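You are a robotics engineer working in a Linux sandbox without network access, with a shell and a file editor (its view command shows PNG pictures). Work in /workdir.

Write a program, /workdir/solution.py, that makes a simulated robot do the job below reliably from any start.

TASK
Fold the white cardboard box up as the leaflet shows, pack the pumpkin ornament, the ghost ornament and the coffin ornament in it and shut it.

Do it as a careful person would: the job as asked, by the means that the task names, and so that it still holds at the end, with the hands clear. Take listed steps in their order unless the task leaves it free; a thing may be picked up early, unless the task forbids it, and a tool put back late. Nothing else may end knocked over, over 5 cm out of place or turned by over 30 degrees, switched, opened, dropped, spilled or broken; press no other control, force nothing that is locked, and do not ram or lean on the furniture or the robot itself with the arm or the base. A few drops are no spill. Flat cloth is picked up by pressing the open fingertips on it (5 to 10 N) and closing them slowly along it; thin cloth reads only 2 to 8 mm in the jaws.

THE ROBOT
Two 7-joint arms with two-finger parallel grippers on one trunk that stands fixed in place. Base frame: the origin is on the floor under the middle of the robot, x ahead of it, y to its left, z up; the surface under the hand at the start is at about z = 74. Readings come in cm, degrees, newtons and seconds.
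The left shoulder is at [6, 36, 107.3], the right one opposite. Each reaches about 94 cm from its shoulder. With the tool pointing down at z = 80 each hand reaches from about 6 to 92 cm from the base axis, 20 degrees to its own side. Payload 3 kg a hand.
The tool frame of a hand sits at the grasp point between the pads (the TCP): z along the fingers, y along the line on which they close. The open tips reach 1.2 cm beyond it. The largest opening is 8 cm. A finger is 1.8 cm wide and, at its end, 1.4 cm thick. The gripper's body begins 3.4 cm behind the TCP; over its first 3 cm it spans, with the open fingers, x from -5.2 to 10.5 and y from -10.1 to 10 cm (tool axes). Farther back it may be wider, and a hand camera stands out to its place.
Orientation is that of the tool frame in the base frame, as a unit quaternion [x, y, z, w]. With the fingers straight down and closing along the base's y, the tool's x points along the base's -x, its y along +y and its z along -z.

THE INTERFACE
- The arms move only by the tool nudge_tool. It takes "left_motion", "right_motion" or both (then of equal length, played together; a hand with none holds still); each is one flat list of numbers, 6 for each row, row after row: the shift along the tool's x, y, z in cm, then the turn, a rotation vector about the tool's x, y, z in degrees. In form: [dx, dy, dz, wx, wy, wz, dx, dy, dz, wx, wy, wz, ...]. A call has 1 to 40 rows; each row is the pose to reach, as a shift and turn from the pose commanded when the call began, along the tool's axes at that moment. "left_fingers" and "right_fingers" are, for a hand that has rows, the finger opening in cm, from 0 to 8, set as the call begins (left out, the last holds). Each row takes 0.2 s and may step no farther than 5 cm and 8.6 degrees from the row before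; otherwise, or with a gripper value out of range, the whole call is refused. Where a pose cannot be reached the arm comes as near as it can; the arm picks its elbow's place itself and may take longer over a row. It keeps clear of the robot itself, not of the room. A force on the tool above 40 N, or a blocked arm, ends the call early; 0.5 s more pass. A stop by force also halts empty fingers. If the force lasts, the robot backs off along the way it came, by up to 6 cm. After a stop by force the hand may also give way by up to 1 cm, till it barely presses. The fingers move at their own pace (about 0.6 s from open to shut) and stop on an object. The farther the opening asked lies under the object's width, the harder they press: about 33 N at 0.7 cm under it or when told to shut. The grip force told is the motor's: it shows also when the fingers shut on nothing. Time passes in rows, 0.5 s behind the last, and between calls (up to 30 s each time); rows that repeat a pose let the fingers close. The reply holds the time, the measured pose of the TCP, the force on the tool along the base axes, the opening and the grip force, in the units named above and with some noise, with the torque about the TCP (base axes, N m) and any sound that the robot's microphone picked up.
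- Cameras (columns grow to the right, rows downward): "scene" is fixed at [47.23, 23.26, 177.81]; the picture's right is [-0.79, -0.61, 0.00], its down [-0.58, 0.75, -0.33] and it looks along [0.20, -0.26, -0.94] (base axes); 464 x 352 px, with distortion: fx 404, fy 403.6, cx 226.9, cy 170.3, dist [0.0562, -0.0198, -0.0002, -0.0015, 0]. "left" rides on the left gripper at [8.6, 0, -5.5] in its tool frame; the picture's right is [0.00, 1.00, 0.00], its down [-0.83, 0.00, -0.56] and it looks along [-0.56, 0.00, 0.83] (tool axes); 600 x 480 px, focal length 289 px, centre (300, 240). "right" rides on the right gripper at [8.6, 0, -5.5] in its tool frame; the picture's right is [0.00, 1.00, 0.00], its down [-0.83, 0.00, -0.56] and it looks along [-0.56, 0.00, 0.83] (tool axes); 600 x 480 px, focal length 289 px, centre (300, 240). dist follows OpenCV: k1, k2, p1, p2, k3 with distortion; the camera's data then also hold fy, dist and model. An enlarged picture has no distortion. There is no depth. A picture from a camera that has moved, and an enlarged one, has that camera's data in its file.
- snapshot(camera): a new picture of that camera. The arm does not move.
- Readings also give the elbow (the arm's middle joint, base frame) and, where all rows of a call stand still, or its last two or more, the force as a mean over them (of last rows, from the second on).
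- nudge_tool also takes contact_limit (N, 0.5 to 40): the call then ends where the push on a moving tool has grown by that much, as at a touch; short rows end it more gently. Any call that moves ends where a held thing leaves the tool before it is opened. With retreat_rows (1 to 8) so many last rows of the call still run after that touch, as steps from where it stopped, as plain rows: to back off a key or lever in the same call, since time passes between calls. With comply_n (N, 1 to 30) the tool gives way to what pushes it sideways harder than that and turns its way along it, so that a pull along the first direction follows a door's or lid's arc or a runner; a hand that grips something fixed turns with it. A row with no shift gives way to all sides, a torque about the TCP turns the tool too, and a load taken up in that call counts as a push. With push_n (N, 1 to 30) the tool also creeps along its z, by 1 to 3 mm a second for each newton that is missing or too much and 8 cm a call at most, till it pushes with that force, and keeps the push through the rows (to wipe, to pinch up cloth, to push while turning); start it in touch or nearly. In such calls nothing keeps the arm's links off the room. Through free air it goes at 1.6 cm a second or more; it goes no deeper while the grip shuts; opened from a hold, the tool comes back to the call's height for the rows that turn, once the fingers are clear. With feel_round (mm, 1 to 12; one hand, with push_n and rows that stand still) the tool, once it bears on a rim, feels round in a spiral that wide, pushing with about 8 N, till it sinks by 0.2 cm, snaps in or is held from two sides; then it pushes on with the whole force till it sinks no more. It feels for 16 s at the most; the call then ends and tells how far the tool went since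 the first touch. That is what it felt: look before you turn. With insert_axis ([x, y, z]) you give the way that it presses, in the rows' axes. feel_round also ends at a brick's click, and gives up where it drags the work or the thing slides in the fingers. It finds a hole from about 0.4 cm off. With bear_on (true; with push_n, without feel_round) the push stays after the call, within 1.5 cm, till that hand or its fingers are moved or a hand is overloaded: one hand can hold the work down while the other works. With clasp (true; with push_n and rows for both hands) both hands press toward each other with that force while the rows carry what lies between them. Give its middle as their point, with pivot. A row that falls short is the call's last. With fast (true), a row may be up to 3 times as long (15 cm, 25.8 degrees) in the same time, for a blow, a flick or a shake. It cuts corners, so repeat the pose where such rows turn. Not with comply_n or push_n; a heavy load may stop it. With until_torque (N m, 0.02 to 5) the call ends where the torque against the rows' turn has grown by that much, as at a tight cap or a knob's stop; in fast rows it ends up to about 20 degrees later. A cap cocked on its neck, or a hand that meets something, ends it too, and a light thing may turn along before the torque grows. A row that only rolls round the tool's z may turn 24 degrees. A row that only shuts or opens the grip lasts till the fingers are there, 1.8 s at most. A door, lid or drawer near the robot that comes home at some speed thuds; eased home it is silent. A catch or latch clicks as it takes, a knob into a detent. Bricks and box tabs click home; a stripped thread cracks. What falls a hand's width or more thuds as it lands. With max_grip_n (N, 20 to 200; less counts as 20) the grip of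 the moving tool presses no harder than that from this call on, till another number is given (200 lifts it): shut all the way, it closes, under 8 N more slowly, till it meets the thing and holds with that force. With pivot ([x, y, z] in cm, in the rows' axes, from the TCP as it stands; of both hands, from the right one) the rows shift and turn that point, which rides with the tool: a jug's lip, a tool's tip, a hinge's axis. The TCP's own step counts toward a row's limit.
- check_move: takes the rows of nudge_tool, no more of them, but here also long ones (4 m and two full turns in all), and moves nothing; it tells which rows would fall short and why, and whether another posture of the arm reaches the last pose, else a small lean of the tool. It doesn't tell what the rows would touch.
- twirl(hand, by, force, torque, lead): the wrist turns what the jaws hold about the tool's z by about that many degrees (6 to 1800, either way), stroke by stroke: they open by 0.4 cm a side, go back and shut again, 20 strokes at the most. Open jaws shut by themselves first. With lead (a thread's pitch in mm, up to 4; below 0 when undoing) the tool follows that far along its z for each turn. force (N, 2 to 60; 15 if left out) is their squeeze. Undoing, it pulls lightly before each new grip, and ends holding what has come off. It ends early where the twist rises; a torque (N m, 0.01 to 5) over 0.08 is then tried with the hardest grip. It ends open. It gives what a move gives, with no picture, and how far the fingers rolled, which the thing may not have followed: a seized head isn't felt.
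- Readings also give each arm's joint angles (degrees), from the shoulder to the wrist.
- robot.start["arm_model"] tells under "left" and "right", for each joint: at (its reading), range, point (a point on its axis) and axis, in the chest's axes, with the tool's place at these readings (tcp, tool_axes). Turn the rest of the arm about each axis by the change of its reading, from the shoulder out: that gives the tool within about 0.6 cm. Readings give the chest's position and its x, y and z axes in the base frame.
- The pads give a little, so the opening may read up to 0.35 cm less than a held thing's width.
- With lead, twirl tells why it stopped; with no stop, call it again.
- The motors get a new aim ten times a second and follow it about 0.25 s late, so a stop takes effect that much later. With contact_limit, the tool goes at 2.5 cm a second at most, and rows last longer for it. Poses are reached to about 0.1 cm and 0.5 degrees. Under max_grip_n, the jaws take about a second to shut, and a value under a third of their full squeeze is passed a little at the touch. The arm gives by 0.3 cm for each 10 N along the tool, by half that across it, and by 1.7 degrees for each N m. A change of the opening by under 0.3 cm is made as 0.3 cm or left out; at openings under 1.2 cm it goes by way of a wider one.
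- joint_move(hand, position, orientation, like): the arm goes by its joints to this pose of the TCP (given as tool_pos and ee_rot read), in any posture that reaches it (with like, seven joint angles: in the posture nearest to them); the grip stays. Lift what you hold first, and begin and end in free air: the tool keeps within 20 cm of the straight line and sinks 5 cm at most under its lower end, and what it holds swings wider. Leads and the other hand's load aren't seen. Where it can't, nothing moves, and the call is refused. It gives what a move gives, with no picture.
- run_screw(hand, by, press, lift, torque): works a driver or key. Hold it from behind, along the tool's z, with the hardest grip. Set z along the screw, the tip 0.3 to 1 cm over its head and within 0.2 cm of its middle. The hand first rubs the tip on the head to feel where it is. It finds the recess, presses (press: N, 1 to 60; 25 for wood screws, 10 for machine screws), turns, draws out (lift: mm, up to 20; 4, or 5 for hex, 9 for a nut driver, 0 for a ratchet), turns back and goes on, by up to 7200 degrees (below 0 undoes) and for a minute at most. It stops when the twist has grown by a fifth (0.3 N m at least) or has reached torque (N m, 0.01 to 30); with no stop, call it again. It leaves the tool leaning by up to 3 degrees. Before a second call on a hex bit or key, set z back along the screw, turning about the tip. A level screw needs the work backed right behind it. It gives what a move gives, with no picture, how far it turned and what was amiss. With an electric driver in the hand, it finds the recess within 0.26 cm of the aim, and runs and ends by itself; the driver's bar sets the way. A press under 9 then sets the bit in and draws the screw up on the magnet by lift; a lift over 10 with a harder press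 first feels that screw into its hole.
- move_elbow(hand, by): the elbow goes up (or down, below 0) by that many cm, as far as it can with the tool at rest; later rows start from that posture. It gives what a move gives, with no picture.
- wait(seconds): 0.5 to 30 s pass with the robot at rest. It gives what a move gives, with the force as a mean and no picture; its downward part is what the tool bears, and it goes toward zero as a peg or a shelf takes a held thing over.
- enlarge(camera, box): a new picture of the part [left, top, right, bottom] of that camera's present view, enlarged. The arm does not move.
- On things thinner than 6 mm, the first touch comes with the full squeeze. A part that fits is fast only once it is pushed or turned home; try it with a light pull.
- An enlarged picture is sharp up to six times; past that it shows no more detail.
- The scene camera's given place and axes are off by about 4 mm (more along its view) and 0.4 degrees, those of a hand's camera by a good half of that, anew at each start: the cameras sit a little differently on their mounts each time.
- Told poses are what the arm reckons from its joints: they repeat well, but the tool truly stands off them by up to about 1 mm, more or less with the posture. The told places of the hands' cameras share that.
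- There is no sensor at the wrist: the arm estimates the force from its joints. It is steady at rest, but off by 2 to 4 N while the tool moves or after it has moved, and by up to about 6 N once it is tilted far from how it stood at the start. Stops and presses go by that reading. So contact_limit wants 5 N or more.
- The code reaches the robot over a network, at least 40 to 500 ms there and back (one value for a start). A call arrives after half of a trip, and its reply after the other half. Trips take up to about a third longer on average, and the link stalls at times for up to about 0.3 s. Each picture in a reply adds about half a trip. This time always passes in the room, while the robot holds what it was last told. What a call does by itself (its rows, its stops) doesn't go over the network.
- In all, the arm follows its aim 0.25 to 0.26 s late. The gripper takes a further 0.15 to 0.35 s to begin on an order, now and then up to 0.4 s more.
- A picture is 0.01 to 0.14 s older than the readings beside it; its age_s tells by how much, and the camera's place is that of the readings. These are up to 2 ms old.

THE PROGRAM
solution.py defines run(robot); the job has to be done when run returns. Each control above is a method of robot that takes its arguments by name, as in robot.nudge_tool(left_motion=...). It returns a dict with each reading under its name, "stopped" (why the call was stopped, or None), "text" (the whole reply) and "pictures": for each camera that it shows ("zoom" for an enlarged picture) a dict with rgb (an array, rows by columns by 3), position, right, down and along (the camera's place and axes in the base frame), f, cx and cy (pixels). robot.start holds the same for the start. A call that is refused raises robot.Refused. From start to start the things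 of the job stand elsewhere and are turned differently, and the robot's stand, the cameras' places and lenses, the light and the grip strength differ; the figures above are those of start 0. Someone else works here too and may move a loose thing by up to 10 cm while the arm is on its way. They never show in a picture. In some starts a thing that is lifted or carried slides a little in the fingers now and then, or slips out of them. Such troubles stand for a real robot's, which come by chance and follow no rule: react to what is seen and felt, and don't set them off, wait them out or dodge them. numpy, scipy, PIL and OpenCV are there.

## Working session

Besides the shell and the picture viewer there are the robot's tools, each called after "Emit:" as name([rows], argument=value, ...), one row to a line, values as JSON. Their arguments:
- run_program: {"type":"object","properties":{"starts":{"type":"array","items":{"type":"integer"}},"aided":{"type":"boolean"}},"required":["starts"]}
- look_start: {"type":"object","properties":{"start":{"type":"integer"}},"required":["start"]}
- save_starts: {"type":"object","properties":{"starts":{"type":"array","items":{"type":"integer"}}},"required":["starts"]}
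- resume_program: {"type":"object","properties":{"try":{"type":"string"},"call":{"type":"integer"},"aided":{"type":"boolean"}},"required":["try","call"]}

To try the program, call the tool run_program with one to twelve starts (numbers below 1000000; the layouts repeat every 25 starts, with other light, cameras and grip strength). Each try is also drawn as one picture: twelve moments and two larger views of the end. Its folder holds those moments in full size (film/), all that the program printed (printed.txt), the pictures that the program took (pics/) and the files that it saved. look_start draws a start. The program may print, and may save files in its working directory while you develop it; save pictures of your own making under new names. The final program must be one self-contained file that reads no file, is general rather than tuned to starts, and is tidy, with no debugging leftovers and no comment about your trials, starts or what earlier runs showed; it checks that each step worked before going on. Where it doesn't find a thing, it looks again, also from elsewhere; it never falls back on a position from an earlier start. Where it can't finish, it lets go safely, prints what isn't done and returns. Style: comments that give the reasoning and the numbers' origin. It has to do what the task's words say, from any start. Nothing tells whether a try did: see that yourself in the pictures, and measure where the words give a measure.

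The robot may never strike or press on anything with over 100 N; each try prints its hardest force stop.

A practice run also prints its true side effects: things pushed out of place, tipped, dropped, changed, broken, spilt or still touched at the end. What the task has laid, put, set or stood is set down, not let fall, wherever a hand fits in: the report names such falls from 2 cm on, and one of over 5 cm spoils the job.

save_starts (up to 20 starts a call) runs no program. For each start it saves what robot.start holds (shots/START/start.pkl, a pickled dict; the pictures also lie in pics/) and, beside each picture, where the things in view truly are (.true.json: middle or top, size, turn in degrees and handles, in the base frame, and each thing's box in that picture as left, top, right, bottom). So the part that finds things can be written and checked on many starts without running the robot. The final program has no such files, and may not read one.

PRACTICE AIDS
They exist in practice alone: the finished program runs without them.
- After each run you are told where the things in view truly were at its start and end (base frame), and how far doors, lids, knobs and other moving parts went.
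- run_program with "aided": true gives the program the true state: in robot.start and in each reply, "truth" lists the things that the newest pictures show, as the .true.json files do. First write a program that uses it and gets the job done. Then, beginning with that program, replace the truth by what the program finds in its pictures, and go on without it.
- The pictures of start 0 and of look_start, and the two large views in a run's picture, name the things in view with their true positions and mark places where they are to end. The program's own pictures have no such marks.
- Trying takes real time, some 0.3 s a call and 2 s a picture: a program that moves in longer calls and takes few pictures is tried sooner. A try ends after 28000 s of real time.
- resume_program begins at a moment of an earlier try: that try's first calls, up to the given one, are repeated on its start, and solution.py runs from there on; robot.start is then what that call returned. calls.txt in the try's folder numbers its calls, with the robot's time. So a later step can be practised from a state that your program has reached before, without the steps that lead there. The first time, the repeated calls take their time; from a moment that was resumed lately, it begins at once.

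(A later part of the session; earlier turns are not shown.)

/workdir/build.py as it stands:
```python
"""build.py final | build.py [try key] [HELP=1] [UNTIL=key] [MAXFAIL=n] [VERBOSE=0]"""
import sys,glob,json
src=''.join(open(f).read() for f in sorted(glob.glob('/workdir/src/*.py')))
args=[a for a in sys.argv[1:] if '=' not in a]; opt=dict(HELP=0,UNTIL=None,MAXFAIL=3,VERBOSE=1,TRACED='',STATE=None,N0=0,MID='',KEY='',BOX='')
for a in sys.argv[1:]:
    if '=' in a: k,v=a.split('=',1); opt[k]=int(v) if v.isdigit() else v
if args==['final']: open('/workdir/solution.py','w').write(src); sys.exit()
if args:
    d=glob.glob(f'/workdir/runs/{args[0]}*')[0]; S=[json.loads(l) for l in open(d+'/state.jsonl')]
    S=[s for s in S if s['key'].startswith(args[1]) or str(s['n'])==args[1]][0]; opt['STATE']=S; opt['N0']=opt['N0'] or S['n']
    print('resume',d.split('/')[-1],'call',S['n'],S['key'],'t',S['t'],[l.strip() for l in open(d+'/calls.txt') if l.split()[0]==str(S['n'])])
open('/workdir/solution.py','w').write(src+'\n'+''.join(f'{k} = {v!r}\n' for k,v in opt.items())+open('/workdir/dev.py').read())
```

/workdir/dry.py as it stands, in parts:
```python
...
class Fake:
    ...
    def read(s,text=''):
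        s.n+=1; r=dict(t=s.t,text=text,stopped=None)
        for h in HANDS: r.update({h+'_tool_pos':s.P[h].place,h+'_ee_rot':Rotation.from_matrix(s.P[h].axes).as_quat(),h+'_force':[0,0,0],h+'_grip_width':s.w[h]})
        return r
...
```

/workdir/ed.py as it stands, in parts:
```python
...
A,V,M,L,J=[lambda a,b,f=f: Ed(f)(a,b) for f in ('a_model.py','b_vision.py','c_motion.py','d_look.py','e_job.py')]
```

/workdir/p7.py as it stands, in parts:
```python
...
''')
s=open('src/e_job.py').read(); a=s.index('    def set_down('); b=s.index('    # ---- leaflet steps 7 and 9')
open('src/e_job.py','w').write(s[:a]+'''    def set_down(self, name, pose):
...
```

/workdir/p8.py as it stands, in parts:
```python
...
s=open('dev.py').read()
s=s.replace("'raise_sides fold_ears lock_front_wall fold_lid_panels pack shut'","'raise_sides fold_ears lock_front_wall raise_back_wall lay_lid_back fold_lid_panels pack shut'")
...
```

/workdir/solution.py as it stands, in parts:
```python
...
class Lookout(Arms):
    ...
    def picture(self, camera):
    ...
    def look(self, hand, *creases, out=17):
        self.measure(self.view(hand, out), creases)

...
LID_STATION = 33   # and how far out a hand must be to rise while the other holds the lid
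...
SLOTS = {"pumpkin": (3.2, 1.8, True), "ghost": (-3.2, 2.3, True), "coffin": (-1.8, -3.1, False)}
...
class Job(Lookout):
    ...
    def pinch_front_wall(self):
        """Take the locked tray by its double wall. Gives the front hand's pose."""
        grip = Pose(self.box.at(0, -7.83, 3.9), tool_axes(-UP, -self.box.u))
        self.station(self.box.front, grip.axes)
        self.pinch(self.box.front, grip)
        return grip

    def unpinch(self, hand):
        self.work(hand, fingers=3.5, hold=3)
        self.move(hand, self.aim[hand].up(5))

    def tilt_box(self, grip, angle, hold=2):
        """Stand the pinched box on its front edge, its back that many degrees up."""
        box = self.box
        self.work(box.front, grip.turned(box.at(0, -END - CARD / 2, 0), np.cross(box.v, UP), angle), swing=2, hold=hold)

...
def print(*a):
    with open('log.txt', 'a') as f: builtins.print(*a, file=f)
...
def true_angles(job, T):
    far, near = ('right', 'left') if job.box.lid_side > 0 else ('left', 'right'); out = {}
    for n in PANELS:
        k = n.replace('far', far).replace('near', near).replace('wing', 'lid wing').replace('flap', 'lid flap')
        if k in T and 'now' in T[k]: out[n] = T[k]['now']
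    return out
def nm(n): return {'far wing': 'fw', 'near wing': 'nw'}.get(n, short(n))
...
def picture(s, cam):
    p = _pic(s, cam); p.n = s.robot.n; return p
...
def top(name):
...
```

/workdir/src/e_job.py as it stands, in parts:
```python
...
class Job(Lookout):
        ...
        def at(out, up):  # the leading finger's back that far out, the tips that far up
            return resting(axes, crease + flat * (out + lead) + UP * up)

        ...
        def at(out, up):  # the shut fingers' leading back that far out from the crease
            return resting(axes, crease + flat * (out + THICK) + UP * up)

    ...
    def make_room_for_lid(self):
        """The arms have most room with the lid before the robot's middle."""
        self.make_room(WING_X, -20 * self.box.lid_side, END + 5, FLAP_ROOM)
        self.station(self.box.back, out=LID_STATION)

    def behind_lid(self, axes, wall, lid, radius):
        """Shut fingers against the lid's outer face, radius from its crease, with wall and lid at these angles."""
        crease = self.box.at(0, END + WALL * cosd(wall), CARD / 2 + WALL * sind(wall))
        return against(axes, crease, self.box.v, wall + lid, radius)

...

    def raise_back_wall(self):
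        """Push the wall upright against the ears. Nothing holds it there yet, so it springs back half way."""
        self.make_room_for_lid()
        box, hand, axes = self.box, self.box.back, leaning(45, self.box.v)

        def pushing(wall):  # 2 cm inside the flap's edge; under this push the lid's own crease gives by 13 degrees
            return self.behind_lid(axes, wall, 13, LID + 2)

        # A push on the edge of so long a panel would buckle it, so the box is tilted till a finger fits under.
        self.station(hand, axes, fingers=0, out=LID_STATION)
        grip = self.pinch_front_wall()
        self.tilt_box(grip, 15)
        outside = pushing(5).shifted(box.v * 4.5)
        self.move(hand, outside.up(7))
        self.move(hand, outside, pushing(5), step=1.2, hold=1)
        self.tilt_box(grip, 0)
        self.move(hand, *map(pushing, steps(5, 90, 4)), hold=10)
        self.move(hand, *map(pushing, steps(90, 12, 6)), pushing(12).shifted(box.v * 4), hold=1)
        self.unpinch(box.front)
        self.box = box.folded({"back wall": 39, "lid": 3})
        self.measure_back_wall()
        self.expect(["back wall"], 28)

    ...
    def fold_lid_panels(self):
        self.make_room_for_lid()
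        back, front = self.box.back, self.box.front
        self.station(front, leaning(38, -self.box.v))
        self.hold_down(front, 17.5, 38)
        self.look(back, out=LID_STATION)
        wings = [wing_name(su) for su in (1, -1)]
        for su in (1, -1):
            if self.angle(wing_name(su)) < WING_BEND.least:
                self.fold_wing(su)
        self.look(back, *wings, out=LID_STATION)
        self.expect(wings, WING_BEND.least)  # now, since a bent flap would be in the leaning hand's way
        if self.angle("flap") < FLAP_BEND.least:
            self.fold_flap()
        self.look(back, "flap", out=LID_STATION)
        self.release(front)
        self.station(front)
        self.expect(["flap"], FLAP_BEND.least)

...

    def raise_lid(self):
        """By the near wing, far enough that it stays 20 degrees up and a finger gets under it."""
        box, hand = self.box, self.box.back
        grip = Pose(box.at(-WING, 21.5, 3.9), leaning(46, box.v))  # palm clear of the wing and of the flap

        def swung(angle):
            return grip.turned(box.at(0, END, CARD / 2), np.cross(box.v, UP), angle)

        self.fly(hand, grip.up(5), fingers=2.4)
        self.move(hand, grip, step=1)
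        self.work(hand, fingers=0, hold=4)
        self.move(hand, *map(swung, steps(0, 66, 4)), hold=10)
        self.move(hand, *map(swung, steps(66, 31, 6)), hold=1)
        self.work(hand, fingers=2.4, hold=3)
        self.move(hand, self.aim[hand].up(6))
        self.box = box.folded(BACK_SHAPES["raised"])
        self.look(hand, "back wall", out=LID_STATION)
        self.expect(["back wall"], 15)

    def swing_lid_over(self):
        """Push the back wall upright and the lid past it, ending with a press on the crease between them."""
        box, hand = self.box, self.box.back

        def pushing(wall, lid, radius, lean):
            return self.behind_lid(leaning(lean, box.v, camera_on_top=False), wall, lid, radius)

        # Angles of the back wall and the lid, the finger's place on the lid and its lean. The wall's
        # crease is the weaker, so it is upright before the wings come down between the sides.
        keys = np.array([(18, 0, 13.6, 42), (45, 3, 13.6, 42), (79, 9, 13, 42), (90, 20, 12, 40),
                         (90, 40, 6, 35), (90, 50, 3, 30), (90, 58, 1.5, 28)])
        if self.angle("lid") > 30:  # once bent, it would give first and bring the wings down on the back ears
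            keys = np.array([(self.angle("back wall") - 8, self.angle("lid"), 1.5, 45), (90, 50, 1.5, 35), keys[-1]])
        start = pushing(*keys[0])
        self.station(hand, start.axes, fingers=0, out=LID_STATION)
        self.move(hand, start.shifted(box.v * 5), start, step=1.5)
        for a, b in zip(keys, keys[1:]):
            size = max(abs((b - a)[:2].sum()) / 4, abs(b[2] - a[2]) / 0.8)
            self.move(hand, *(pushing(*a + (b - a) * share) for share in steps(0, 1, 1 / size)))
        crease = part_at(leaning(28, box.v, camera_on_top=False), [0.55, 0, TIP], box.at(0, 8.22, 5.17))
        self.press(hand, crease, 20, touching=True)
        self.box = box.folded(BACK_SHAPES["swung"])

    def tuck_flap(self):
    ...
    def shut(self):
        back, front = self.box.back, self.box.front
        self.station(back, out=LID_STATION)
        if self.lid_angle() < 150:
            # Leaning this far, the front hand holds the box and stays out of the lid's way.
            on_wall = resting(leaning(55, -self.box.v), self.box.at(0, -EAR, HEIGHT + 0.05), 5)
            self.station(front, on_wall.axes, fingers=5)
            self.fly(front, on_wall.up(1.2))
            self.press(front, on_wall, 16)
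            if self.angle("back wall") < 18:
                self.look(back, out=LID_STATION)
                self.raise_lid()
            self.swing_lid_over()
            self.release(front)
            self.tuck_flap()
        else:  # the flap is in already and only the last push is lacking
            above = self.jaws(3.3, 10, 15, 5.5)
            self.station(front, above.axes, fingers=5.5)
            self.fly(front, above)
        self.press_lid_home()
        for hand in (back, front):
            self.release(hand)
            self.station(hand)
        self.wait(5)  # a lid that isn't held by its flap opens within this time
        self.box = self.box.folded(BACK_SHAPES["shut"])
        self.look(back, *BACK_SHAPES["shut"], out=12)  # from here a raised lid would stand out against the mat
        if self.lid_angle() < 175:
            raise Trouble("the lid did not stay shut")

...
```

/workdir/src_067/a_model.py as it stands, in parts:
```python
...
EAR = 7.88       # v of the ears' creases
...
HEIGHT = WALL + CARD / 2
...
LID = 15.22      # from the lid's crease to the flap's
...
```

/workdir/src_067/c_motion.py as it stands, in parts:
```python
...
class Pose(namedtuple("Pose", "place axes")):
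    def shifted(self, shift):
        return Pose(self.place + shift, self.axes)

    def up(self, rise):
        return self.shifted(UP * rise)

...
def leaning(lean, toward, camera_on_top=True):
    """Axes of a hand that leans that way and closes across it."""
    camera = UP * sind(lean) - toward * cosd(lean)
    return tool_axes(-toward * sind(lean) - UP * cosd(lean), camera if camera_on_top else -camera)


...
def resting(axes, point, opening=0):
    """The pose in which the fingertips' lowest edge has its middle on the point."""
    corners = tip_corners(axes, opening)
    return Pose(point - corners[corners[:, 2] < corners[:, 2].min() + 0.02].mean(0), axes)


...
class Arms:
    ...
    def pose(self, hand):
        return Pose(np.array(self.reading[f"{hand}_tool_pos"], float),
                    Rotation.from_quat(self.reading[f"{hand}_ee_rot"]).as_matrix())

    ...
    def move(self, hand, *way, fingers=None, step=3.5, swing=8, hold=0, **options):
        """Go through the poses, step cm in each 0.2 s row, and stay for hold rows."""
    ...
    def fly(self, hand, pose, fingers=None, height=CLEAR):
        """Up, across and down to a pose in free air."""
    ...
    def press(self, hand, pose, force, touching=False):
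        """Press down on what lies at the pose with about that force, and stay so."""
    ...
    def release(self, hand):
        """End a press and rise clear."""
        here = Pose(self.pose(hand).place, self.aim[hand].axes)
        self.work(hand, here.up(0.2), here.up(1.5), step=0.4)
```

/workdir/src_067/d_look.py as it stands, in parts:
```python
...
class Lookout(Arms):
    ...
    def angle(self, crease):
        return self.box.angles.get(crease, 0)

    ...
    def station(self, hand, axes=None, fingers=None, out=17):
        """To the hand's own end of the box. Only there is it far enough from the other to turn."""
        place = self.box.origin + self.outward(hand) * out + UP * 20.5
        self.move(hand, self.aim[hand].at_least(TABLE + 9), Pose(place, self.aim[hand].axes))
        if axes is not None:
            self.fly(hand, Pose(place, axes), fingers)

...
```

```bash
cd /workdir; cat src/d_look.py dev.py; cat clr.py rep.py
```

```text
# -------------------------------------------------------------------- looking

# The middle of the part of a hand's picture that its fingers leave free, in the tool frame.
SIGHT = np.array([-sind(17.6), 0, cosd(17.6)])
HAND_BALLS = [((0, 0, -1), 3), ((0, -6.5, -7), 5), ((0, 0, -7), 6), ((0, 6.5, -7), 5), (CAMERA, 3),
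              ((0, 0, -14), 6)]
WRIST = np.array([0, 0, -21])


def toward_shoulder(hand, place, line):
    """Axes of an upright hand with its camera along the line, on the side the wrist manages best."""
    return tool_axes(-UP, line if line @ (SHOULDER[hand] - place) > 0 else -line)


def overhead(hand, target, height, spin=0):
    """An upright hand that looks at the target, drawn in to a reach that is easy at that height."""
    out = (target - SHOULDER[hand]) * [1, 1, 0]
    place = SHOULDER[hand] + out * min(1, 66 / np.linalg.norm(out)) + UP * (TABLE + height)
    return Pose(place, upright(np.degrees(np.arctan2(out[1], out[0])) + spin))


class Lookout(Arms):
    """Keeps track of where the box is and how far it is folded."""

    def __init__(self, robot):
        super().__init__(robot)
        self.box = None
        self.mounts = dict.fromkeys(HANDS, np.zeros(6))
        self.spins = cycle((0, 12, -12))  # so that a second search sees the mat a little differently
        self.strip = self.tint = None

    def angle(self, crease):
        return self.box.angles.get(crease, 0)

    def picture(self, camera):
        self.wait(0.5)  # a picture is a little older than its readings, so the hand must be at rest
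        data = self.robot.snapshot(camera=camera)["pictures"][camera]
        blockers = []
        for hand in set(HANDS) - {camera}:
            place, axes = self.pose(hand)
            blockers += [(place + axes @ centre, radius) for centre, radius in HAND_BALLS]
            blockers += [(centre, 9) for centre in np.linspace(place + axes @ WRIST, self.reading[f"{hand}_elbow"], 6)]
        return Picture(camera, data, self.mounts[camera], blockers)

    def measure(self, pictures, creases=()):
        """Bring the box up to date. The creases named may stand at any angle, the others as before."""
        box, share = refit(self.box, pictures, creases)
        for shape in (*FRONT_SHAPES.values(), *BACK_SHAPES.values()):
            if share < CLEAR_FIT and set(shape) <= set(creases):  # a whole end may have sprung to another shape
                other = refit(self.box.folded(shape), pictures, creases)
                if other[1] > share + 0.1:
                    box, share = other
        if share < GOOD_FIT:
            raise Trouble("the box is not where it should be")
        self.box = box

    def survey(self):
        """Each hand's half of the mat from high up; the scene camera may stand behind an arm."""
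        for hand in HANDS:
            self.park(hand)
        spin, pictures = next(self.spins), []
        for hand in HANDS:
            self.fly(hand, Pose(SHOULDER[hand] * [0, 0.55, 0] + [56, 0, TABLE + 33], upright(spin)))
            pictures.append(self.picture(hand))
            self.park(hand)
        return pictures

    def find_box(self, creases=()):
        """From high up roughly, then from close by exactly."""
        first, last, sure = self.strip is None, self.box, apart_from(creases)
        overview = self.survey()
        self.box = rough = search_box(overview, None if first else last, creases)
        # The first time, the flat blank also serves to find how each camera sits on its mount,
        # which takes views from several heights and sides.
        pictures = []
        for hand in HANDS:
            target = self.box.at(0, 17 if hand == self.box.back else -4, 0)
            for height, spin in ((27, 0), (17, 65), (21, -65)) if first else ((24, 0),):
                self.fly(hand, overhead(hand, target, height, spin))
                pictures.append(self.picture(hand))
            self.park(hand)
        if first:
            pictures += overview
            for reach in (1.5, 0.9):
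                self.box = fit_box(self.box, pictures, calibrate=True, reach=reach)[0]
        else:  # from afar a flat panel can pass for the end of the box, so more starts are tried
            starts = [last] + [rough.moved(*rough.at(0, v, 0)[:2], rough.yaw) for v in (0, -3, 3)]
            self.box = best_fit(locate(start, pictures, sure) for start in starts)
        self.measure(pictures, creases)
        if first:
            self.mounts = {picture.camera: picture.mount for picture in pictures}
            self.tint = card_tint(self.box, [picture for picture in pictures if picture.camera == "right"])
            self.strip = free_strip(overview, self.box)

    def outward(self, hand):
        return self.box.v if hand == self.box.back else -self.box.v

    def station(self, hand, axes=None, fingers=None, out=17):
        """To the hand's own end of the box. Only there is it far enough from the other to turn."""
        place = self.box.origin + self.outward(hand) * out + UP * 20.5
        self.move(hand, self.aim[hand].at_least(TABLE + 9), Pose(place, self.aim[hand].axes))
        if axes is not None:
            self.fly(hand, Pose(place, axes), fingers)

    def view(self, hand, out=17):
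        """Leaning like this, the camera sees the table from 3 cm behind the hand to 28 cm ahead."""
        self.station(hand, leaning(33, self.outward(hand)), out=out)
        return [self.picture(hand)]

    def look(self, hand, *creases, out=17):
        self.measure(self.view(hand, out), creases)

    def look_down(self, hand, *creases, u=0):
        """A look that is in reach however the box lies."""
        self.fly(hand, overhead(hand, self.box.at(u, 0, 0) + self.outward(hand) * 7, 22))
        self.measure([self.picture(hand)], creases)

    def plan_round(self, place, span, scale):
        ranges = [(middle - span, middle + span) for middle in place[:2]]
        return Plan(self.picture("right"), *ranges, ORNAMENT_TOP, scale, self.tint)

    def wide_view(self, place):
        self.fly("right", overhead("right", place - [6, 0, 0], 27))  # the camera sees most ahead of the hand
        return self.plan_round(place, 22, 6)

    def close_view(self, place, line):
        """Nearly straight down, so that no wall hides what lies there."""
        pose = part_at(toward_shoulder("right", place, line), CAMERA + SIGHT * 18, place)
        out = (pose.place - SHOULDER["right"]) * [1, 1, 0]
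        self.fly("right", pose.shifted(-unit(out) * max(0, np.linalg.norm(out) - 79)))
        return self.plan_round(place, 8, 10)

    def inspect(self, name, place, line):
        """The ornament's middle and the way its head points; None unless it lies there face up."""
        score, middle, head = match_ornament(name, self.close_view(place, line))
        return (middle, head) if score > 0.55 else None

    def find_ornament(self, name):
        """Like inspect, but wherever it lies; the right hand is then just above it."""
        beside = np.array([68, self.strip[0] - 7, TABLE])  # what bounds the free strip there is the board
        for place in (beside, beside + [10, 0, 0], self.box.at(0, 0, 0), self.box.at(0, -20 * self.box.lid_side, 0),
                      beside - [0, 14, 0], beside - [12, 0, 0]):
            score, middle, head = match_ornament(name, self.wide_view(place))
            found = score > 0.45 and self.inspect(name, middle, head)
            if found:
                return found
        return None

    def find_fallen(self, name, near):
        """The patch of an ornament that has tumbled away from that place, and the close view that shows it."""
        for shift in ([0, 0, 0], [10, 0, 0], [-10, 0, 0]):
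            patch = find_patch(name, self.wide_view(near + shift), self.box, near)
            if patch and np.linalg.norm(patch.middle - near) < 20:  # further off lie other things of its colour
                plan = self.close_view(patch.middle, np.cross(patch.across, UP))
                patch = find_patch(name, plan, self.box, patch.middle)
                if patch:
                    return patch, plan
        raise Trouble(f"the {name} fell and is nowhere to be seen")




# ======================= development tail =======================
import builtins, json, pickle, time, traceback
np.set_printoptions(precision=2, suppress=True, linewidth=200)
def print(*a):
    with open('log.txt', 'a') as f: builtins.print(*a, file=f)
TRACE = [0]; NAMES = set(Job.__dict__) | set(Lookout.__dict__)
class Spy:
    def __init__(s, robot): s.r = robot; s.start = robot.start; s.Refused = robot.Refused; s.n = N0; s.t = robot.start['t']; s.T = {}; s.note(robot.start)
    def note(s, r):
        s.t = r.get('t', s.t); t = r.get('truth') or []
        if isinstance(t, dict): t = t.get('things', [])
        s.now = {x['name'].replace('white cardboard box ', '').replace('white cardboard box', 'box'): x for x in t}; s.T.update(s.now)
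    def __getattr__(s, k):
        def call(**kw):
            r = getattr(s.r, k)(**kw); s.n += 1; s.note(r)
            if 'left_joint angles' in r and k in ('nudge_tool', 'move_elbow'):
                with open('q.jsonl', 'a') as o: o.write(json.dumps([s.n, [f.name for f in traceback.extract_stack() if f.name in NAMES][:3], *(np.array(r[h + x]).tolist() for x in ('_joint angles', '_force', '_tool_pos') for h in HANDS)]) + '\n')
            for l in r['text'].split('\n'):
                if l.startswith('heard') or 'out of reach' in l or (k == 'check_move' and 'every row' not in r['text']): print(f'  [{s.n}] {l[:170]}')
            if TRACE[0] and k == 'nudge_tool':
                c = changes(JOB, .7); h = [h for h in HANDS if h + '_motion' in kw][0]
                if c or h + '_fingers' in kw: print(f'    [{s.n}]', c, f'{h[0]} w{r[h + "_grip_width"]} g{r[h + "_grasp_force"]:.0f} z{r[h + "_tool_pos"][2] - 74:.2f} F{r[h + "_force"][1]:.0f},{r[h + "_force"][2]:.0f}')
            if r.get('stopped'): print(f'  [{s.n}] STOP', r['stopped'][:150])
            return r
        return call
def short(n): return ''.join(w[0] for w in n.split()).upper() if ' ' in n else n
def true_angles(job, T):
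    far, near = ('right', 'left') if job.box.lid_side > 0 else ('left', 'right'); out = {}
    for n in PANELS:
        k = n.replace('far', far).replace('near', near).replace('wing', 'lid wing').replace('flap', 'lid flap')
        if k in T and 'now' in T[k]: out[n] = T[k]['now']
    return out
def nm(n): return {'far wing': 'fw', 'near wing': 'nw'}.get(n, short(n))
LAST = {}
def changes(job, lim=1.9):
    if not job.box: return ''
    out = []; b = job.robot.T.get('box')
    if b:
        d = np.round([b['centre'][0] - job.box.x, b['centre'][1] - job.box.y], 1)
        if np.abs(d).max() > .15 and (lim > 1 or np.abs(d - LAST.get('off', 0)).max() > .11): LAST['off'] = d; out.append(f'off{d}')
    for n, a in true_angles(job, job.robot.now).items():
        if abs(a - LAST.get(n, 0)) > lim: LAST[n] = a; out.append(f'{nm(n)}={a:.0f}')
    return ' '.join(out)
_fit, _init, _pic, _match = locate, Job.__init__, Job.picture, match_ornament
FIT = {}
def locate(*a, **k):
    r = _fit(*a, **k); FIT['share'] = r[1]; FIT['box'] = r[0]; return r
def match_ornament(name, plan, *a):
    r = _match(name, plan, *a); t = JOB.robot.T.get(name + ' ornament')
    print(f'  [{JOB.robot.n}] {name} s{r[0]:.2f} {r[1][:2]} {np.degrees(np.arctan2(r[2][1], r[2][0])) - 90:.0f}', *([t['centre'], t['yaw'], t['tilt']] if t else [])); return r
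_patch = find_patch
def find_patch(name, *a):
    p = _patch(name, *a); t = JOB.robot.T.get(name + ' ornament')
    print(f'  [{JOB.robot.n}] patch', p and f'{p.middle[:2]} {p.across[:2]} w{p.width:.1f}', *([t['centre'], t['yaw'], t['tilt']] if t else [])); return p
def init(s, robot):
    global JOB; JOB = s; _init(s, robot)
    if STATE:
        s.aim = {h: Pose(np.array(p), np.array(R)) for h, (p, R) in STATE['aim'].items()}; s.box = Box(*STATE['box'])
        s.mounts = {k: np.array(v) for k, v in STATE['mounts'].items()}; s.strip = tuple(STATE['strip']); s.clicks = STATE.get('clicks', 0); s.tint = np.array(STATE.get('tint', [1.08, 1, .92])); s.fallen = {k: np.array(v) for k, v in STATE.get('fallen', {}).items()}
    if MID:
        s.aim = {h: s.pose(h) for h in HANDS}
        if BOX: s.box = s.box.moved(*map(float, BOX.split(',')))
def picture(s, cam):
    p = _pic(s, cam); p.n = s.robot.n; return p
Job.__init__, Job.picture = init, picture
_measure = Job.measure
def measure(s, pictures, creases=(), **k):
    prior = s.box; t0 = time.process_time(); mounts = [p.mount for p in pictures]; FIT.clear()
    try: _measure(s, pictures, creases, **k); err = None
    except Trouble as e: err = e
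    b = s.robot.T.get('box'); A = true_angles(s, s.robot.T); got = FIT['box']
    with open('looks.pkl', 'ab') as f: pickle.dump(dict(pics=[(p.n, p.camera, p.mount, p.blockers) for p in pictures], prior=(prior.x, prior.y, prior.yaw, prior.angles), creases=list(creases), true=b and (*b['centre'][:2], b['yaw'], A)), f)
    o = f'  [{s.robot.n}] look {pictures[0].camera[0]} s{FIT["share"]:.2f} ({got.x:.1f},{got.y:.1f},{got.yaw:.0f})'
    if b: o += f' e{np.array([got.x - b["centre"][0], got.y - b["centre"][1], wrapped(got.yaw - b["yaw"])])}'
    o += ''.join(f' {nm(n)}={a:.0f}' + (f'/{A[n]:.0f}' if n in A else '') for n, a in got.angles.items() if n in creases or abs(a - A.get(n, a)) > 4 or n == 'lid' and a)
    print(o + (f' {time.process_time() - t0:.0f}s' if time.process_time() - t0 > 4 else ''))
    if HELP and b:
        bad = err or np.hypot(got.x - b['centre'][0], got.y - b['centre'][1]) > .3 or any(abs(a - A.get(n, a)) > 8 for n, a in got.angles.items())
        if bad: print('   ^ truth used'); s.box = Box(*b['centre'][:2], b['yaw'], {n: A.get(n, a) for n, a in got.angles.items()}); return
    if err: raise err
Job.measure = measure
SKIP = [KEY or STATE['key']] if STATE else []
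def top(name):
    f = getattr(Job, name)
    def g(s, *a):
        key = f'{name}{list(a)}'
        if SKIP:
            if key != SKIP[0]: return
            SKIP.pop()
        if UNTIL and key.startswith(UNTIL): raise SystemExit
        with open('state.jsonl', 'a') as o: o.write(json.dumps(dict(key=key, n=s.robot.n, t=s.robot.t, aim={h: [p.tolist(), R.tolist()] for h, (p, R) in s.aim.items()}, box=[s.box.x, s.box.y, s.box.yaw, s.box.angles], mounts={k: v.tolist() for k, v in s.mounts.items()}, strip=list(s.strip), clicks=s.clicks, tint=s.tint.tolist(), fallen={k: v.tolist() for k, v in s.fallen.items()}), default=float) + '\n')
        print(f'== [{s.robot.n}] {key} t{s.robot.t:.0f}' + (f' strip{np.array(s.strip)}' if name == 'raise_sides' else '')); return f(s, *a)
    setattr(Job, name, g)
for n in 'raise_sides fold_ears lock_front_wall raise_back_wall lay_lid_back fold_lid_panels pack shut'.split(): top(n)
def sub(name):
    f = getattr(Job, name)
    def g(s, *a, **k):
        TRACE[0] += name in TRACED
        try: r = f(s, *a, **k)
        finally: TRACE[0] -= name in TRACED
        h = a[0] if a and isinstance(a[0], str) and a[0] in HANDS else None
        o = f' lag{s.lag(h)} F{s.reading[h + "_force"][2]:.0f}' if name == 'press' else f' z{r:.2f}' if name == 'feel' else f' w{s.opening("right")}' if name == 'take' else f' {a[1]}/{s.robot.T.get("box", {}).get("tilt")}' if name == 'tilt_box' else ''
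        if name == 'press' and s.robot.T.get('box', {}).get('tilt'): o += f' TILT{s.robot.T["box"]["tilt"]}'
        c = changes(s)
        if VERBOSE or c: print(f'  [{s.robot.n}] {name}{o} {c}')
        return r
    setattr(Job, name, g)
for n in 'tilt_box press feel lift_edge bend_inward fold_ear square_sides raise_front_wall roll_front_wall seat_tabs fold_flap take set_down raise_lid swing_lid_over tuck_flap press_lid_home'.split():
    if hasattr(Job, n): sub(n)
def once(name):
    f = getattr(Job, name); left = [1]
    def g(s, *a, **k):
        if left: return left.pop()
        return f(s, *a, **k)
    setattr(Job, name, g)
for n in MID.split(',') if MID else (): once(n)
_let = Job.let_go; FAILS = [0]
def let_go(s):
    print('   at', ' < '.join(f'{f.name}' for f in traceback.extract_tb(__import__('sys').exc_info()[2])[::-1] if f.name not in ('g', 'run', '<lambda>', 'call')), changes(s), {h[0]: s.pose(h).place for h in HANDS})
    FAILS[0] += 1
    if FAILS[0] > MAXFAIL: raise SystemExit
    _let(s)
Job.let_go = let_go
_run = run
def run(robot):
    spy = Spy(robot)
    try: _run(spy)
    except SystemExit: print('dev stop')
    except Exception: print(traceback.format_exc()[-900:])
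    T = spy.T; o = ''
    if 'box' in T:
        A = true_angles(JOB, T); b = Box(*T['box']['centre'][:2], T['box']['yaw'])
        o = f' box({b.x:.0f},{b.y:.0f},{b.yaw:.0f}) ' + ' '.join(f'{nm(n)}={A.get(n, -1):.0f}' for n in ('front wall', 'back wall', 'lid', 'flap', 'far wing', 'near wing'))
    print(f'end [{spy.n}] t{spy.t:.0f}' + o)
import geo,check,numpy as np,json,sys,glob
np.set_printoptions(precision=1,suppress=True)
def parts(h,q):
    C=geo.arm_caps(h,q); p,R=geo.fk(h,q)
    C['body']=(p+R@[0,-7.5,-6.7],p+R@[0,7.5,-6.7],2.8); C['l7']=(p+R@[0,0,-14],p+R@[0,0,-17],4.4); C['cam']=(p+R@[9,0,-6.6],p+R@[5,0,-8],1.6)
    return C
def dist(ql,qr,skip=('body','cam')):
    A,B=parts('left',ql),parts('right',qr)
    return sorted((round(check.segd(a[0],a[1],b[0],b[1])-a[2]-b[2],1),m+'|'+n) for m,a in A.items() for n,b in B.items() if not(m in skip and n in skip))
if __name__=='__main__':
    for d in sorted(glob.glob(f'runs/{sys.argv[1]}*')):
        best={}
        for l in open(d+'/q.jsonl'):
            n,w,ql,qr,fl,fr,pl,pr=json.loads(l)
            if np.linalg.norm(np.subtract(pl,pr))>45: continue
            k='>'.join(w[:2]); best[k]=min(best.get(k,(99,)),(*dist(ql,qr)[0],n))
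        print(d[5:],[(k,*v) for k,v in best.items() if v[0]<float(sys.argv[2])])
"""rep.py RUN: anomalies only"""
import sys,glob,re,numpy as np
for d in sorted([d for a in sys.argv[1].split(',') for d in glob.glob(f'/workdir/runs/{a}*')],key=lambda d:int(d.split('start')[1])):
    out=[]; prev=''
    for l in open(d+'/log.txt'):
        l=l.strip(); keep=True
        if l.startswith('=='): keep=False
        elif '] look ' in l:
            s=float(re.search(r' s(\d\.\d+)',l)[1]); e=re.search(r'e\[(.*?)\]',l); e=np.abs(np.array(e[1].split(),float)) if e else np.zeros(3)
            keep=s<.72 or e[:2].max()>.27 or e[2]>1 or any(abs(int(a)-int(b))>6 for a,b in re.findall(r'=(-?\d+)/(-?\d+)',l))
        elif re.search(r'\] (ghost|coffin|pumpkin) s',l):
            m=re.search(r's(-?\d\.\d+) \[(.*?)\] (-?\d+)(?: \[(.*?)\] (\S+) (\S+))?',l)
            keep=float(m[1])<.6 or (m[4] and (np.linalg.norm(np.array(m[2].split(),float)-np.array(m[4].split(','),float)[:2])>.6 or abs((float(m[3])-float(m[5])+90)%180-90)>9 or float(m[6])>3))
        elif 'heard: click, click' in l or 'hand out of reach' in l and 'row 1' in l: keep=False
        elif re.match(r'\[\d+\] \w+ ',l) and 'STOP' not in l and 'heard' not in l and 'reach' not in l:
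            o=re.search(r'off\[(.*?)\]',l); keep=bool(o) and np.abs(np.array(o[1].split(),float)).max()>.7
            A=dict(re.findall(r'(\w+)=(-?\d+)',l)); A={k:int(v) for k,v in A.items()}; w=l.split()[1]
            lim={'bend_inward':[('FS',79),('NS',79),('fw',90),('nw',90)],'lift_edge':[('FS',13),('NS',13),('fw',13),('nw',13),('flap',13),('WT',7)],'fold_flap':[('flap',57)],'raise_front_wall':[('FW',47)],'raise_lid':[('BW',19)],'roll_front_wall':[('FW',88)]}.get(w,[])
            keep=keep or any(A.get(k,999)<v for k,v in lim) or (w in sys.argv[2:])
        elif l.startswith('The box is'): keep=False; out.append('DONE')
        if keep: out.append(re.sub(r'\s+',' ',l).replace(' (the readings are from after the stop)','').replace('; the commanded pose is now the measured one','')[:170])
    print('##',d.split('start')[1],'|',' '.join(out[-2:]) if out[-2:-1]==['DONE'] else out[-1]); 
    for l in out[:-2 if out[-2:-1]==['DONE'] else -1]: print('  ',l)
```

```bash
cd /workdir; cat runs/070_start233/log.txt | cut -c1-200 | head -60; cat last.sh; echo; cat runs/071_start233/log.txt | cut -c1-200 | head -40
```

```text
== [280] raise_back_wall[] t578
  [293] look l s0.94 (63.4,22.1,-180) e[-0.06 -0.16  0.21]
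    [303] off[-0.   0.4] FW=90 WT=87 IW=94 BW=-2 FS=89 FFE=90 FBE=89 NS=89 NFE=90 NBE=91 l w0.94 g44 z3.87 F0,0
  [303] tilt_box 15/15 off[-0.   0.4]
    [306] FW=90 BW=10 lid=9 flap=1 l w0.94 g44 z3.92 F1,1
  [306] tilt_box 0/1 
  [318] look l s0.91 (63.5,22.1,-180) e[-0.04 -0.11  0.16] BW=36/36 lid=1/-0
== [318] lay_lid_back[] t655
    [330] off[0.  0.2] FW=90 WT=85 IW=95 lid=-3 l w0.94 g44 z3.94 F-2,1
  [330] tilt_box 8/7 off[0.  0.2]
    [331] lid=-2 l w0.94 g44 z3.98 F0,-0
  [331] tilt_box 0/0 
  [341] look l s0.88 (63.5,22.1,-180) e[-0.02 -0.09 -0.83] BW=0/2 lid=0/-2
== [341] fold_lid_panels[] t696
  [351] press lag[ 0.32 -0.11  1.27] F26 TILT1 BW=1
  [355] look r s1.00 (63.4,22.2,-180) e[-0.14  0.04 -0.59] lid=0/0
  [357] right hand out of reach, approached as far as the arm can: row 1
  [363] feel z75.59 
  [368] lift_edge off[ 0.2 -0. ] fw=17
  [372] bend_inward off[ 0.2 -0. ] fw=96
  [375] right hand out of reach, approached as far as the arm can: row 1
  [381] feel z75.59 off[ 0.2 -0. ]
  [385] lift_edge off[0.2 0.1] nw=14
  [389] bend_inward off[0.2 0.1] nw=96
  [394] look r s0.98 (63.6,22.3,180) e[-0.02  0.02 -0.05] lid=0/0 fw=96/96 nw=96/96
  [401] feel z75.37 
  [405] lift_edge flap=17
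  [412] fold_flap flap=62
  [416] look r s0.94 (63.6,22.5,180) e[-0.12  0.06 -0.14] IW=91/95 lid=0/0 flap=60/62
== [418] pack['pumpkin'] t849
  [431] look l s0.93 (59.1,18.2,180) e[-0.01 -0.12 -0.13] WT=88/84 IW=91/95 lid=-0/-1
  [436] pumpkin s0.76 [ 57.83 -22.08] -82 [57.8, -22.3, 75.8] -79.0 0
  [440] pumpkin s0.79 [ 57.83 -22.18] -82 [57.8, -22.3, 75.8] -79.0 0
  [445] feel z76.14 
  [447] take w5.04 
  [451] look l s0.87 (59.1,18.2,180) e[-0.02 -0.11 -0.15] WT=88/84 IW=91/95 lid=-0/-1
  [459] feel z76.23 
  [462] set_down 
  [467] pumpkin s0.81 [62.07 16.28] -90 [62.2, 16.3, 75.2] -88.0 0
== [467] pack['ghost'] t923
  [473] ghost s0.89 [ 66.33 -20.58] -82 [66.2, -20.7, 75.8] -79.0 0
  [477] ghost s0.88 [ 66.33 -20.58] -78 [66.2, -20.7, 75.8] -79.0 0
  [482] feel z76.11 
  [484] take w3.78 
  [488] look l s0.89 (59.1,18.2,180) e[-0.02 -0.1  -0.3 ] WT=88/84 IW=91/95 lid=-0/-1
  [496] feel z76.19 
  [499] set_down 
  [504] ghost s0.70 [55.77 15.91] -94 [55.8, 15.8, 75.2] -92.0 0
== [504] pack['coffin'] t974
  [510] coffin s0.76 [ 74.83 -19.08] -82 [74.9, -19.1, 75.8] -79.0 0
  [514] coffin s0.79 [ 74.83 -19.08] -82 [74.9, -19.1, 75.8] -79.0 0
  [519] feel z76.12 
  [521] take w3.67 
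  [525] look l s0.86 (59.1,18.2,180) e[-0.02 -0.1  -0.28] WT=88/84 IW=91/95 lid=-0/-1
  [533] feel z76.25 
  [536] set_down 
  [541] coffin s0.76 [57.39 21.01] 2 [57.4, 21.1, 75.2] 2.0 0
== [541] shut[] t1024
  [549] press lag[0.22 0.24 0.61] F14 
  [553] look r s0.91 (59.0,18.4,-180) e[-0.09  0.09  0.01] WT=88/84 IW=91/95 lid=0/-1
#!/bin/bash
cat $(ls -d /workdir/runs/* | tail -1)/log.txt | cut -c1-${1:-200}

== [541] shut[] t1024
    [547] FW=89 WT=84 IW=95 BW=1 flap=61 FS=89 FBE=89 NS=89 NFE=90 NBE=91 nw=95 l w5.04 g0 z6.93 F-4,-0
  [550] press lag[0.27 0.16 0.66] F18 
  [554] look r s0.88 (59.0,18.4,-180) e[-0.11  0.06  0.02] WT=88/84 IW=91/95 lid=0/-1
  [559] up BW=64.6 lid=1.6 flap=61.4 [59.0, 4.9, 85.6]
  [560] held BW=64.7 lid=1.7 flap=61.4 [59.0, 4.9, 85.6]
  [561] 31 BW=28.4 lid=4.7 flap=61.4 [59.0, -0.7, 80.7]
  [562] open BW=10.5 lid=-0.8 flap=61.4 [59.0, -2.3, 76.3]
  [563] off BW=10.5 lid=-0.8 flap=61.4 [59.0, -2.3, 76.3]
  [567] look r s0.86 (59.0,18.3,180) e[-0.12  0.11 -0.2 ] WT=88/84 IW=91/95 BW=10/10
Trying to shut the lid: the back wall did not stay bent
   at expect < raise_lid < shut BW=10 fw=96 nw=90 {'l': array([59.15, 26.75, 80.59]), 'r': array([ 59.04, -14.72,  94.58])}
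  [607] look l s0.87 (59.0,18.1,180) e[-0.09 -0.06 -0.26] WT=88/84 IW=91/95 BW=10/10 lid=0/-1 flap=62/61
== [607] shut[] t1157
    [613] FFE=90 l w5.04 g0 z6.91 F-3,-1
    [615] FW=90 l w5.04 g0 z6.61 F-2,13
  [615] press lag[0.14 0.13 0.52] F13 
  [619] look r s0.91 (59.0,18.2,180) e[-0.14  0.01 -0.17] WT=88/84 IW=91/95
  [624] up BW=69.9 lid=-1.2 flap=61.2 [58.9, 5.5, 86.1]
  [625] held BW=69.6 lid=-0.6 flap=61.2 [58.9, 5.5, 86.1]
  [626] 31 BW=35.2 lid=-0.3 flap=60.6 [58.9, -0.4, 81.4]
  [627] open BW=16.7 lid=-0.6 flap=60.6 [58.9, -2.1, 77.7]
  [628] off lid=-0.6 flap=60.6 [58.9, -2.1, 77.7]
  [632] look r s0.84 (58.9,18.1,180) e[-0.05  0.02 -0.49] WT=88/84 IW=91/95 BW=16/17
    [633] FW=90 BW=17 flap=61 r w2.38 g0 z20.52 F-1,2
    [634]  r w0.0 g34 z20.51 F-0,3
    [635] off[0.1 1.9] lid=-1 r w0.0 g34 z5.99 F-2,5
    [636] off[0.1 2.4] lid=2 r w0.0 g34 z13.91 F-1,1
    [637] off[0.2 6.7] FW=90 lid=39 flap=68 r w0.0 g34 z18.44 F-5,7
    [638] off[0.2 6.5] FW=90 lid=93 flap=63 r w0.0 g34 z16.79 F-1,6
    [639] flap=62 r w0.88 g0 z16.18 F-1,3
  [639] STOP stopped in row 3 (right hand): the force on the tool passed its limit at 40 N (the readings are from after the stop); the commanded pose is now the me
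Trying to shut the lid: stopped in row 3 (right hand): the force on the tool passed its limit at 40 N (the readings are from after the stop); the commanded pose is now the measured one
   at move < swing_lid_over < shut off[0.2 6.4] {'l': array([58.82, 26.55, 80.14]), 'r': array([59.02, 12.9 , 90.18])}
dev stop
end [639] t1242 box(59,24,-180) FW=89 BW=17 lid=93 flap=62 fw=96 nw=90
```

```bash
cd /workdir; cat > x4.py <<'EOF'

def tr(s, what):
    A = true_angles(s, s.robot.now); b = s.robot.T.get('box')
    print(f'  [{s.robot.n}] {what}', ' '.join(f'{nm(n)}={A[n]:.1f}' for n in ('back wall', 'lid', 'flap') if n in A), s.robot.now.get('lid', {}).get('centre'), b['centre'], b.get('tilt'))
def shut(self):
    box = self.box; back, front = box.back, box.front
    self.look(back, "back wall", out=LID_STATION); tr(self, 'look')
    grip = self.pinch_front_wall()
    for a in (6, 10, 12, 15, 18, 22):
        self.tilt_box(grip, a, hold=4); tr(self, f'tilt {a}')
        if a == 15: self.picture(back)
    self.tilt_box(grip, 0); tr(self, 'down')
    self.unpinch(front); tr(self, 'free')
    for n in SLOTS: print(n, self.robot.T.get(n + ' ornament', {}).get('centre'))
    raise SystemExit
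Job.shut = shut; top('shut')
EOF
python3 build.py 070_start233 shut MAXFAIL=0 && cat x4.py >> solution.py
```

```text
resume 070_start233 call 541 shut[] t 1024.2 ['541 1024.3 s snapshot']
```

Emit:
resume_program(try="070_start233", call=541, aided=true)

```text
start 233: the program ran to its end; ended at 1067 s after 21 calls; force stops 0; side effects: none; picture: runs/072_start233/film.png
truly, at the start (base frame, cm): white cardboard box middle [66.5, 21.2, 74.1], turned 166.0 degrees; pumpkin ornament middle [57.8, -22.3, 75.8], turned -79.0 degrees; white cardboard box inside top [66.5, 21.0, 74.3], turned 166.0 degrees; ghost ornament middle [66.2, -20.7, 75.8], turned -79.0 degrees; coffin ornament middle [74.9, -19.1, 75.8], turned -79.0 degrees; ornament board middle [66.2, -20.7, 74.4], turned -79.0 degrees; pumpkin lid middle [78.6, -36.5, 77.7], turned -90.0 degrees; white cardboard box right side middle [56.7, 23.6, 74.1], turned to -0.0 degrees (shut 90.0, open 0.0); white cardboard box front wall middle [69.0, 31.5, 74.1], turned to -0.0 degrees (shut 90.0, open 0.0); white cardboard box right front ear middle [59.2, 34.0, 74.1], turned to -0.0 degrees (shut 90.0, open 0.0); white cardboard box lid flap middle [59.4, -8.3, 74.1], turned to 0.0 degrees (shut 90.0, open 0.0); white cardboard box wall top middle [69.6, 34.2, 74.1], turned to -0.0 degrees (shut 90.0, open 0.0); white cardboard box inner wall middle [70.3, 36.9, 74.1], turned to 0.0 degrees (shut 90.0, open 0.0); plywood bat middle [85.8, -36.5, 77.6], turned -90.0 degrees; white cardboard box back wall middle [64.0, 10.9, 74.1], turned to -0.0 degrees (shut 90.0, open 0.0); white cardboard box right back ear middle [54.2, 13.3, 74.1], turned to 0.0 degrees (shut 90.0, open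 0.0)
truly, at the end (base frame, cm): white cardboard box middle [59.1, 18.5, 74.1], turned -180.0 degrees; pumpkin ornament middle [62.1, 19.5, 75.2], turned -88.0 degrees; white cardboard box inside top [59.1, 18.3, 74.3], turned -180.0 degrees; ghost ornament middle [55.6, 18.4, 75.2], turned -92.0 degrees; coffin ornament middle [57.4, 22.9, 75.2], turned 1.0 degrees; white cardboard box wall top middle [59.0, 26.3, 79.1], turned to 83.2 degrees (shut 90.0, open 0.0); white cardboard box inner wall middle [59.0, 25.9, 76.7], turned to 95.9 degrees (shut 90.0, open 0.0); white cardboard box front wall middle [59.0, 26.7, 76.6], turned to 89.4 degrees (shut 90.0, open 0.0); white cardboard box left side middle [66.8, 18.5, 76.6], turned to 89.1 degrees (shut 90.0, open 0.0); white cardboard box right side middle [51.4, 18.4, 76.6], turned to 89.1 degrees (shut 90.0, open 0.0); white cardboard box right back ear middle [54.2, 10.7, 76.6], turned to 90.9 degrees (shut 90.0, open 0.0); white cardboard box left back ear middle [64.1, 10.6, 76.6], turned to 88.9 degrees (shut 90.0, open 0.0); white cardboard box lid flap middle [59.3, -10.8, 75.9], turned to 61.4 degrees (shut 90.0, open 0.0); white cardboard box back wall middle [59.2, 7.8, 74.2], turned to 0.9 degrees (shut 90.0, open 0.0); ornament board middle [66.2, -20.7, 74.4], turned -79.0 degrees; white cardboard box right lid wing middle [52.2, -2.6, 76.1], turned to 95.4 degrees (shut 90.0, open 0.0)
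truly, parts that move: white cardboard box right side turns from 90 (shut) to 0 (open) degrees: -0 at the start, -0 to 89.1 on the way, 89.1 at the end; white cardboard box front wall turns from 90 (shut) to 0 (open) degrees: -0 at the start, -0 to 90.2 on the way, 89.4 at the end; white cardboard box right front ear turns from 90 (shut) to 0 (open) degrees: -0 at the start, -0 to 89.6 on the way, 89.6 at the end; white cardboard box lid flap turns from 90 (shut) to 0 (open) degrees: 0 at the start, 0 to 61.4 on the way, 61.4 at the end; white cardboard box wall top turns from 90 (shut) to 0 (open) degrees: -0 at the start, -0 to 83.7 on the way, 83.2 at the end; white cardboard box inner wall turns from 90 (shut) to 0 (open) degrees: 0 at the start, 0 to 96.3 on the way, 95.9 at the end; white cardboard box back wall turns from 90 (shut) to 0 (open) degrees: -0 at the start, -0 to 0.9 on the way, 0.9 at the end; white cardboard box right back ear turns from 90 (shut) to 0 (open) degrees: 0 at the start, 0 to 90.9 on the way, 90.9 at the end
```

```bash
cd /workdir; ./last.sh
```

```text
== [541] shut[] t1024
  [545] look r s0.90 (59.0,18.4,-180) e[-0.1   0.08  0.01] WT=88/84 IW=91/95 BW=0/1 lid=0/-1
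  [545] look BW=0.8 lid=-0.9 flap=61.4 [59.2, -2.5, 74.2] [59.1, 18.3, 74.1] 0
  [552] tilt_box 6/5 off[0.2 0.1] FW=90 IW=96 flap=61 FS=89 FBE=89 fw=96 NS=89 NBE=91 nw=95
  [552] tilt 6 BW=0.8 lid=-1.1 flap=61.4 [59.2, -2.1, 76.9] [59.2, 18.5, 75.0] 5
  [553] tilt_box 10/9 off[0.1 0.2]
  [553] tilt 10 BW=0.8 lid=-1.1 flap=61.4 [59.2, -1.8, 78.8] [59.1, 18.6, 75.5] 9
  [554] tilt_box 12/11 off[-0.1  0.3]
  [554] tilt 12 BW=0.8 lid=-1.1 flap=61.4 [59.0, -1.6, 79.7] [58.9, 18.7, 75.7] 11
  [555] tilt_box 15/14 off[0.1 0.5]
  [555] tilt 15 BW=0.8 lid=-1.1 flap=61.4 [59.2, -1.2, 81.2] [59.1, 18.9, 76.1] 14
  [558] tilt_box 18/17 off[0.1 0.5]
  [558] tilt 18 BW=0.8 lid=-1.1 flap=61.4 [59.2, -0.9, 82.7] [59.1, 18.9, 76.6] 17
  [559] tilt_box 22/21 off[0.  0.8]
  [559] tilt 22 BW=0.8 lid=-1.1 flap=61.4 [59.1, -0.2, 84.6] [59.0, 19.2, 77.1] 21
  [560] tilt_box 0/0 
  [560] down BW=0.9 flap=61.4 None [59.1, 18.5, 74.2] 0
  [562] free BW=0.9 flap=61.4 None [59.1, 18.5, 74.1] 0
pumpkin [62.1, 19.5, 75.2]
ghost [55.6, 18.4, 75.2]
coffin [57.4, 22.9, 75.2]
dev stop
end [562] t1067 box(59,18,-180) FW=89 BW=1 lid=-1 flap=61 fw=96 nw=95
```

```bash
cd /workdir
cat > p9.py <<'EOF'
from ed import *
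J('''    def raise_back_wall(self):
        """Push the wall upright against the ears. Nothing holds it there yet, so it springs back half way."""
        self.make_room_for_lid()
        box, hand, axes = self.box, self.box.back, leaning(45, self.box.v)

        def pushing(wall):  # 2 cm inside the flap's edge; under this push the lid's own crease gives by 13 degrees
            return self.behind_lid(axes, wall, 13, LID + 2)

        # A push on the edge of so long a panel would buckle it, so the box is tilted till a finger fits under.
        self.station(hand, axes, fingers=0, out=LID_STATION)
        grip = self.pinch_front_wall()
        self.tilt_box(grip, 15)
        outside = pushing(5).shifted(box.v * 4.5)
        self.move(hand, outside.up(7))
        self.move(hand, outside, pushing(5), step=1.2, hold=1)
        self.tilt_box(grip, 0)
''','''    def slip_under_lid(self, pose, tilt):
        """A push on the edge of so long a panel would buckle it, so the box is tilted till a finger fits under."""
        hand, outside = self.box.back, pose.shifted(self.box.v * 4.5)
        self.station(hand, pose.axes, fingers=0, out=LID_STATION)
        grip = self.pinch_front_wall()
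        self.tilt_box(grip, tilt)
        self.move(hand, outside.up(7))
        self.move(hand, outside, pose, step=1.2, hold=1)
        self.tilt_box(grip, 0)

    def raise_back_wall(self):
        """Push the wall upright against the ears. Nothing holds it there yet, so it springs back half way."""
        self.make_room_for_lid()
        box, hand = self.box, self.box.back

        def pushing(wall):  # 2 cm inside the flap's edge; under this push the lid's own crease gives by 13 degrees
            return self.behind_lid(leaning(45, box.v), wall, 13, LID + 2)

        self.slip_under_lid(pushing(5), 15)
''')
s=open('src/e_job.py').read()
a=s.index('    def raise_lid(self):'); b=s.index('    def swing_lid_over(self):')
open('src/e_job.py','w').write(s[:a]+s[b:])
J('''        keys = np.array([(18, 0, 13.6, 42), (45, 3, 13.6, 42)''','''        keys = np.array([(18, 0, 14.3, 42), (45, 3, 13.6, 42)''')
J('''        self.station(hand, start.axes, fingers=0, out=LID_STATION)
        self.move(hand, start.shifted(box.v * 5), start, step=1.5)
''','''        # The finger passes under a lid that is 22 degrees up. Ornaments stay put on a slope of 13.
        if self.angle("back wall") < 22:
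            self.slip_under_lid(start, 13 * (1 - self.angle("back wall") / 22))
            self.unpinch(box.front)
        else:
            self.station(hand, start.axes, fingers=0, out=LID_STATION)
            self.move(hand, start.shifted(box.v * 5), start, step=1.5)
        # Leaning this far, the front hand holds the box and stays out of the lid's way.
        on_wall = resting(leaning(55, -box.v), box.at(0, -EAR, HEIGHT + 0.05), 5)
        self.station(box.front, on_wall.axes, fingers=5)
        self.fly(box.front, on_wall.up(1.2))
        self.press(box.front, on_wall, 16)
''')
J('''        self.press(hand, crease, 20, touching=True)
''','''        self.press(hand, crease, 20, touching=True)
        self.release(box.front)
''')
J('''            # Leaning this far, the front hand holds the box and stays out of the lid's way.
            on_wall = resting(leaning(55, -self.box.v), self.box.at(0, -EAR, HEIGHT + 0.05), 5)
            self.station(front, on_wall.axes, fingers=5)
            self.fly(front, on_wall.up(1.2))
            self.press(front, on_wall, 16)
            if self.angle("back wall") < 18:
                self.look(back, out=LID_STATION)
                self.raise_lid()
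            self.swing_lid_over()
            self.release(front)
''','''            self.look(back, out=LID_STATION)
            self.swing_lid_over()
''')
EOF
python3 p9.py; python3 build.py 070_start233 shut MAXFAIL=1 TRACED=swing_lid_over,tuck_flap,press_lid_home
```

```text
resume 070_start233 call 541 shut[] t 1024.2 ['541 1024.3 s snapshot']
```

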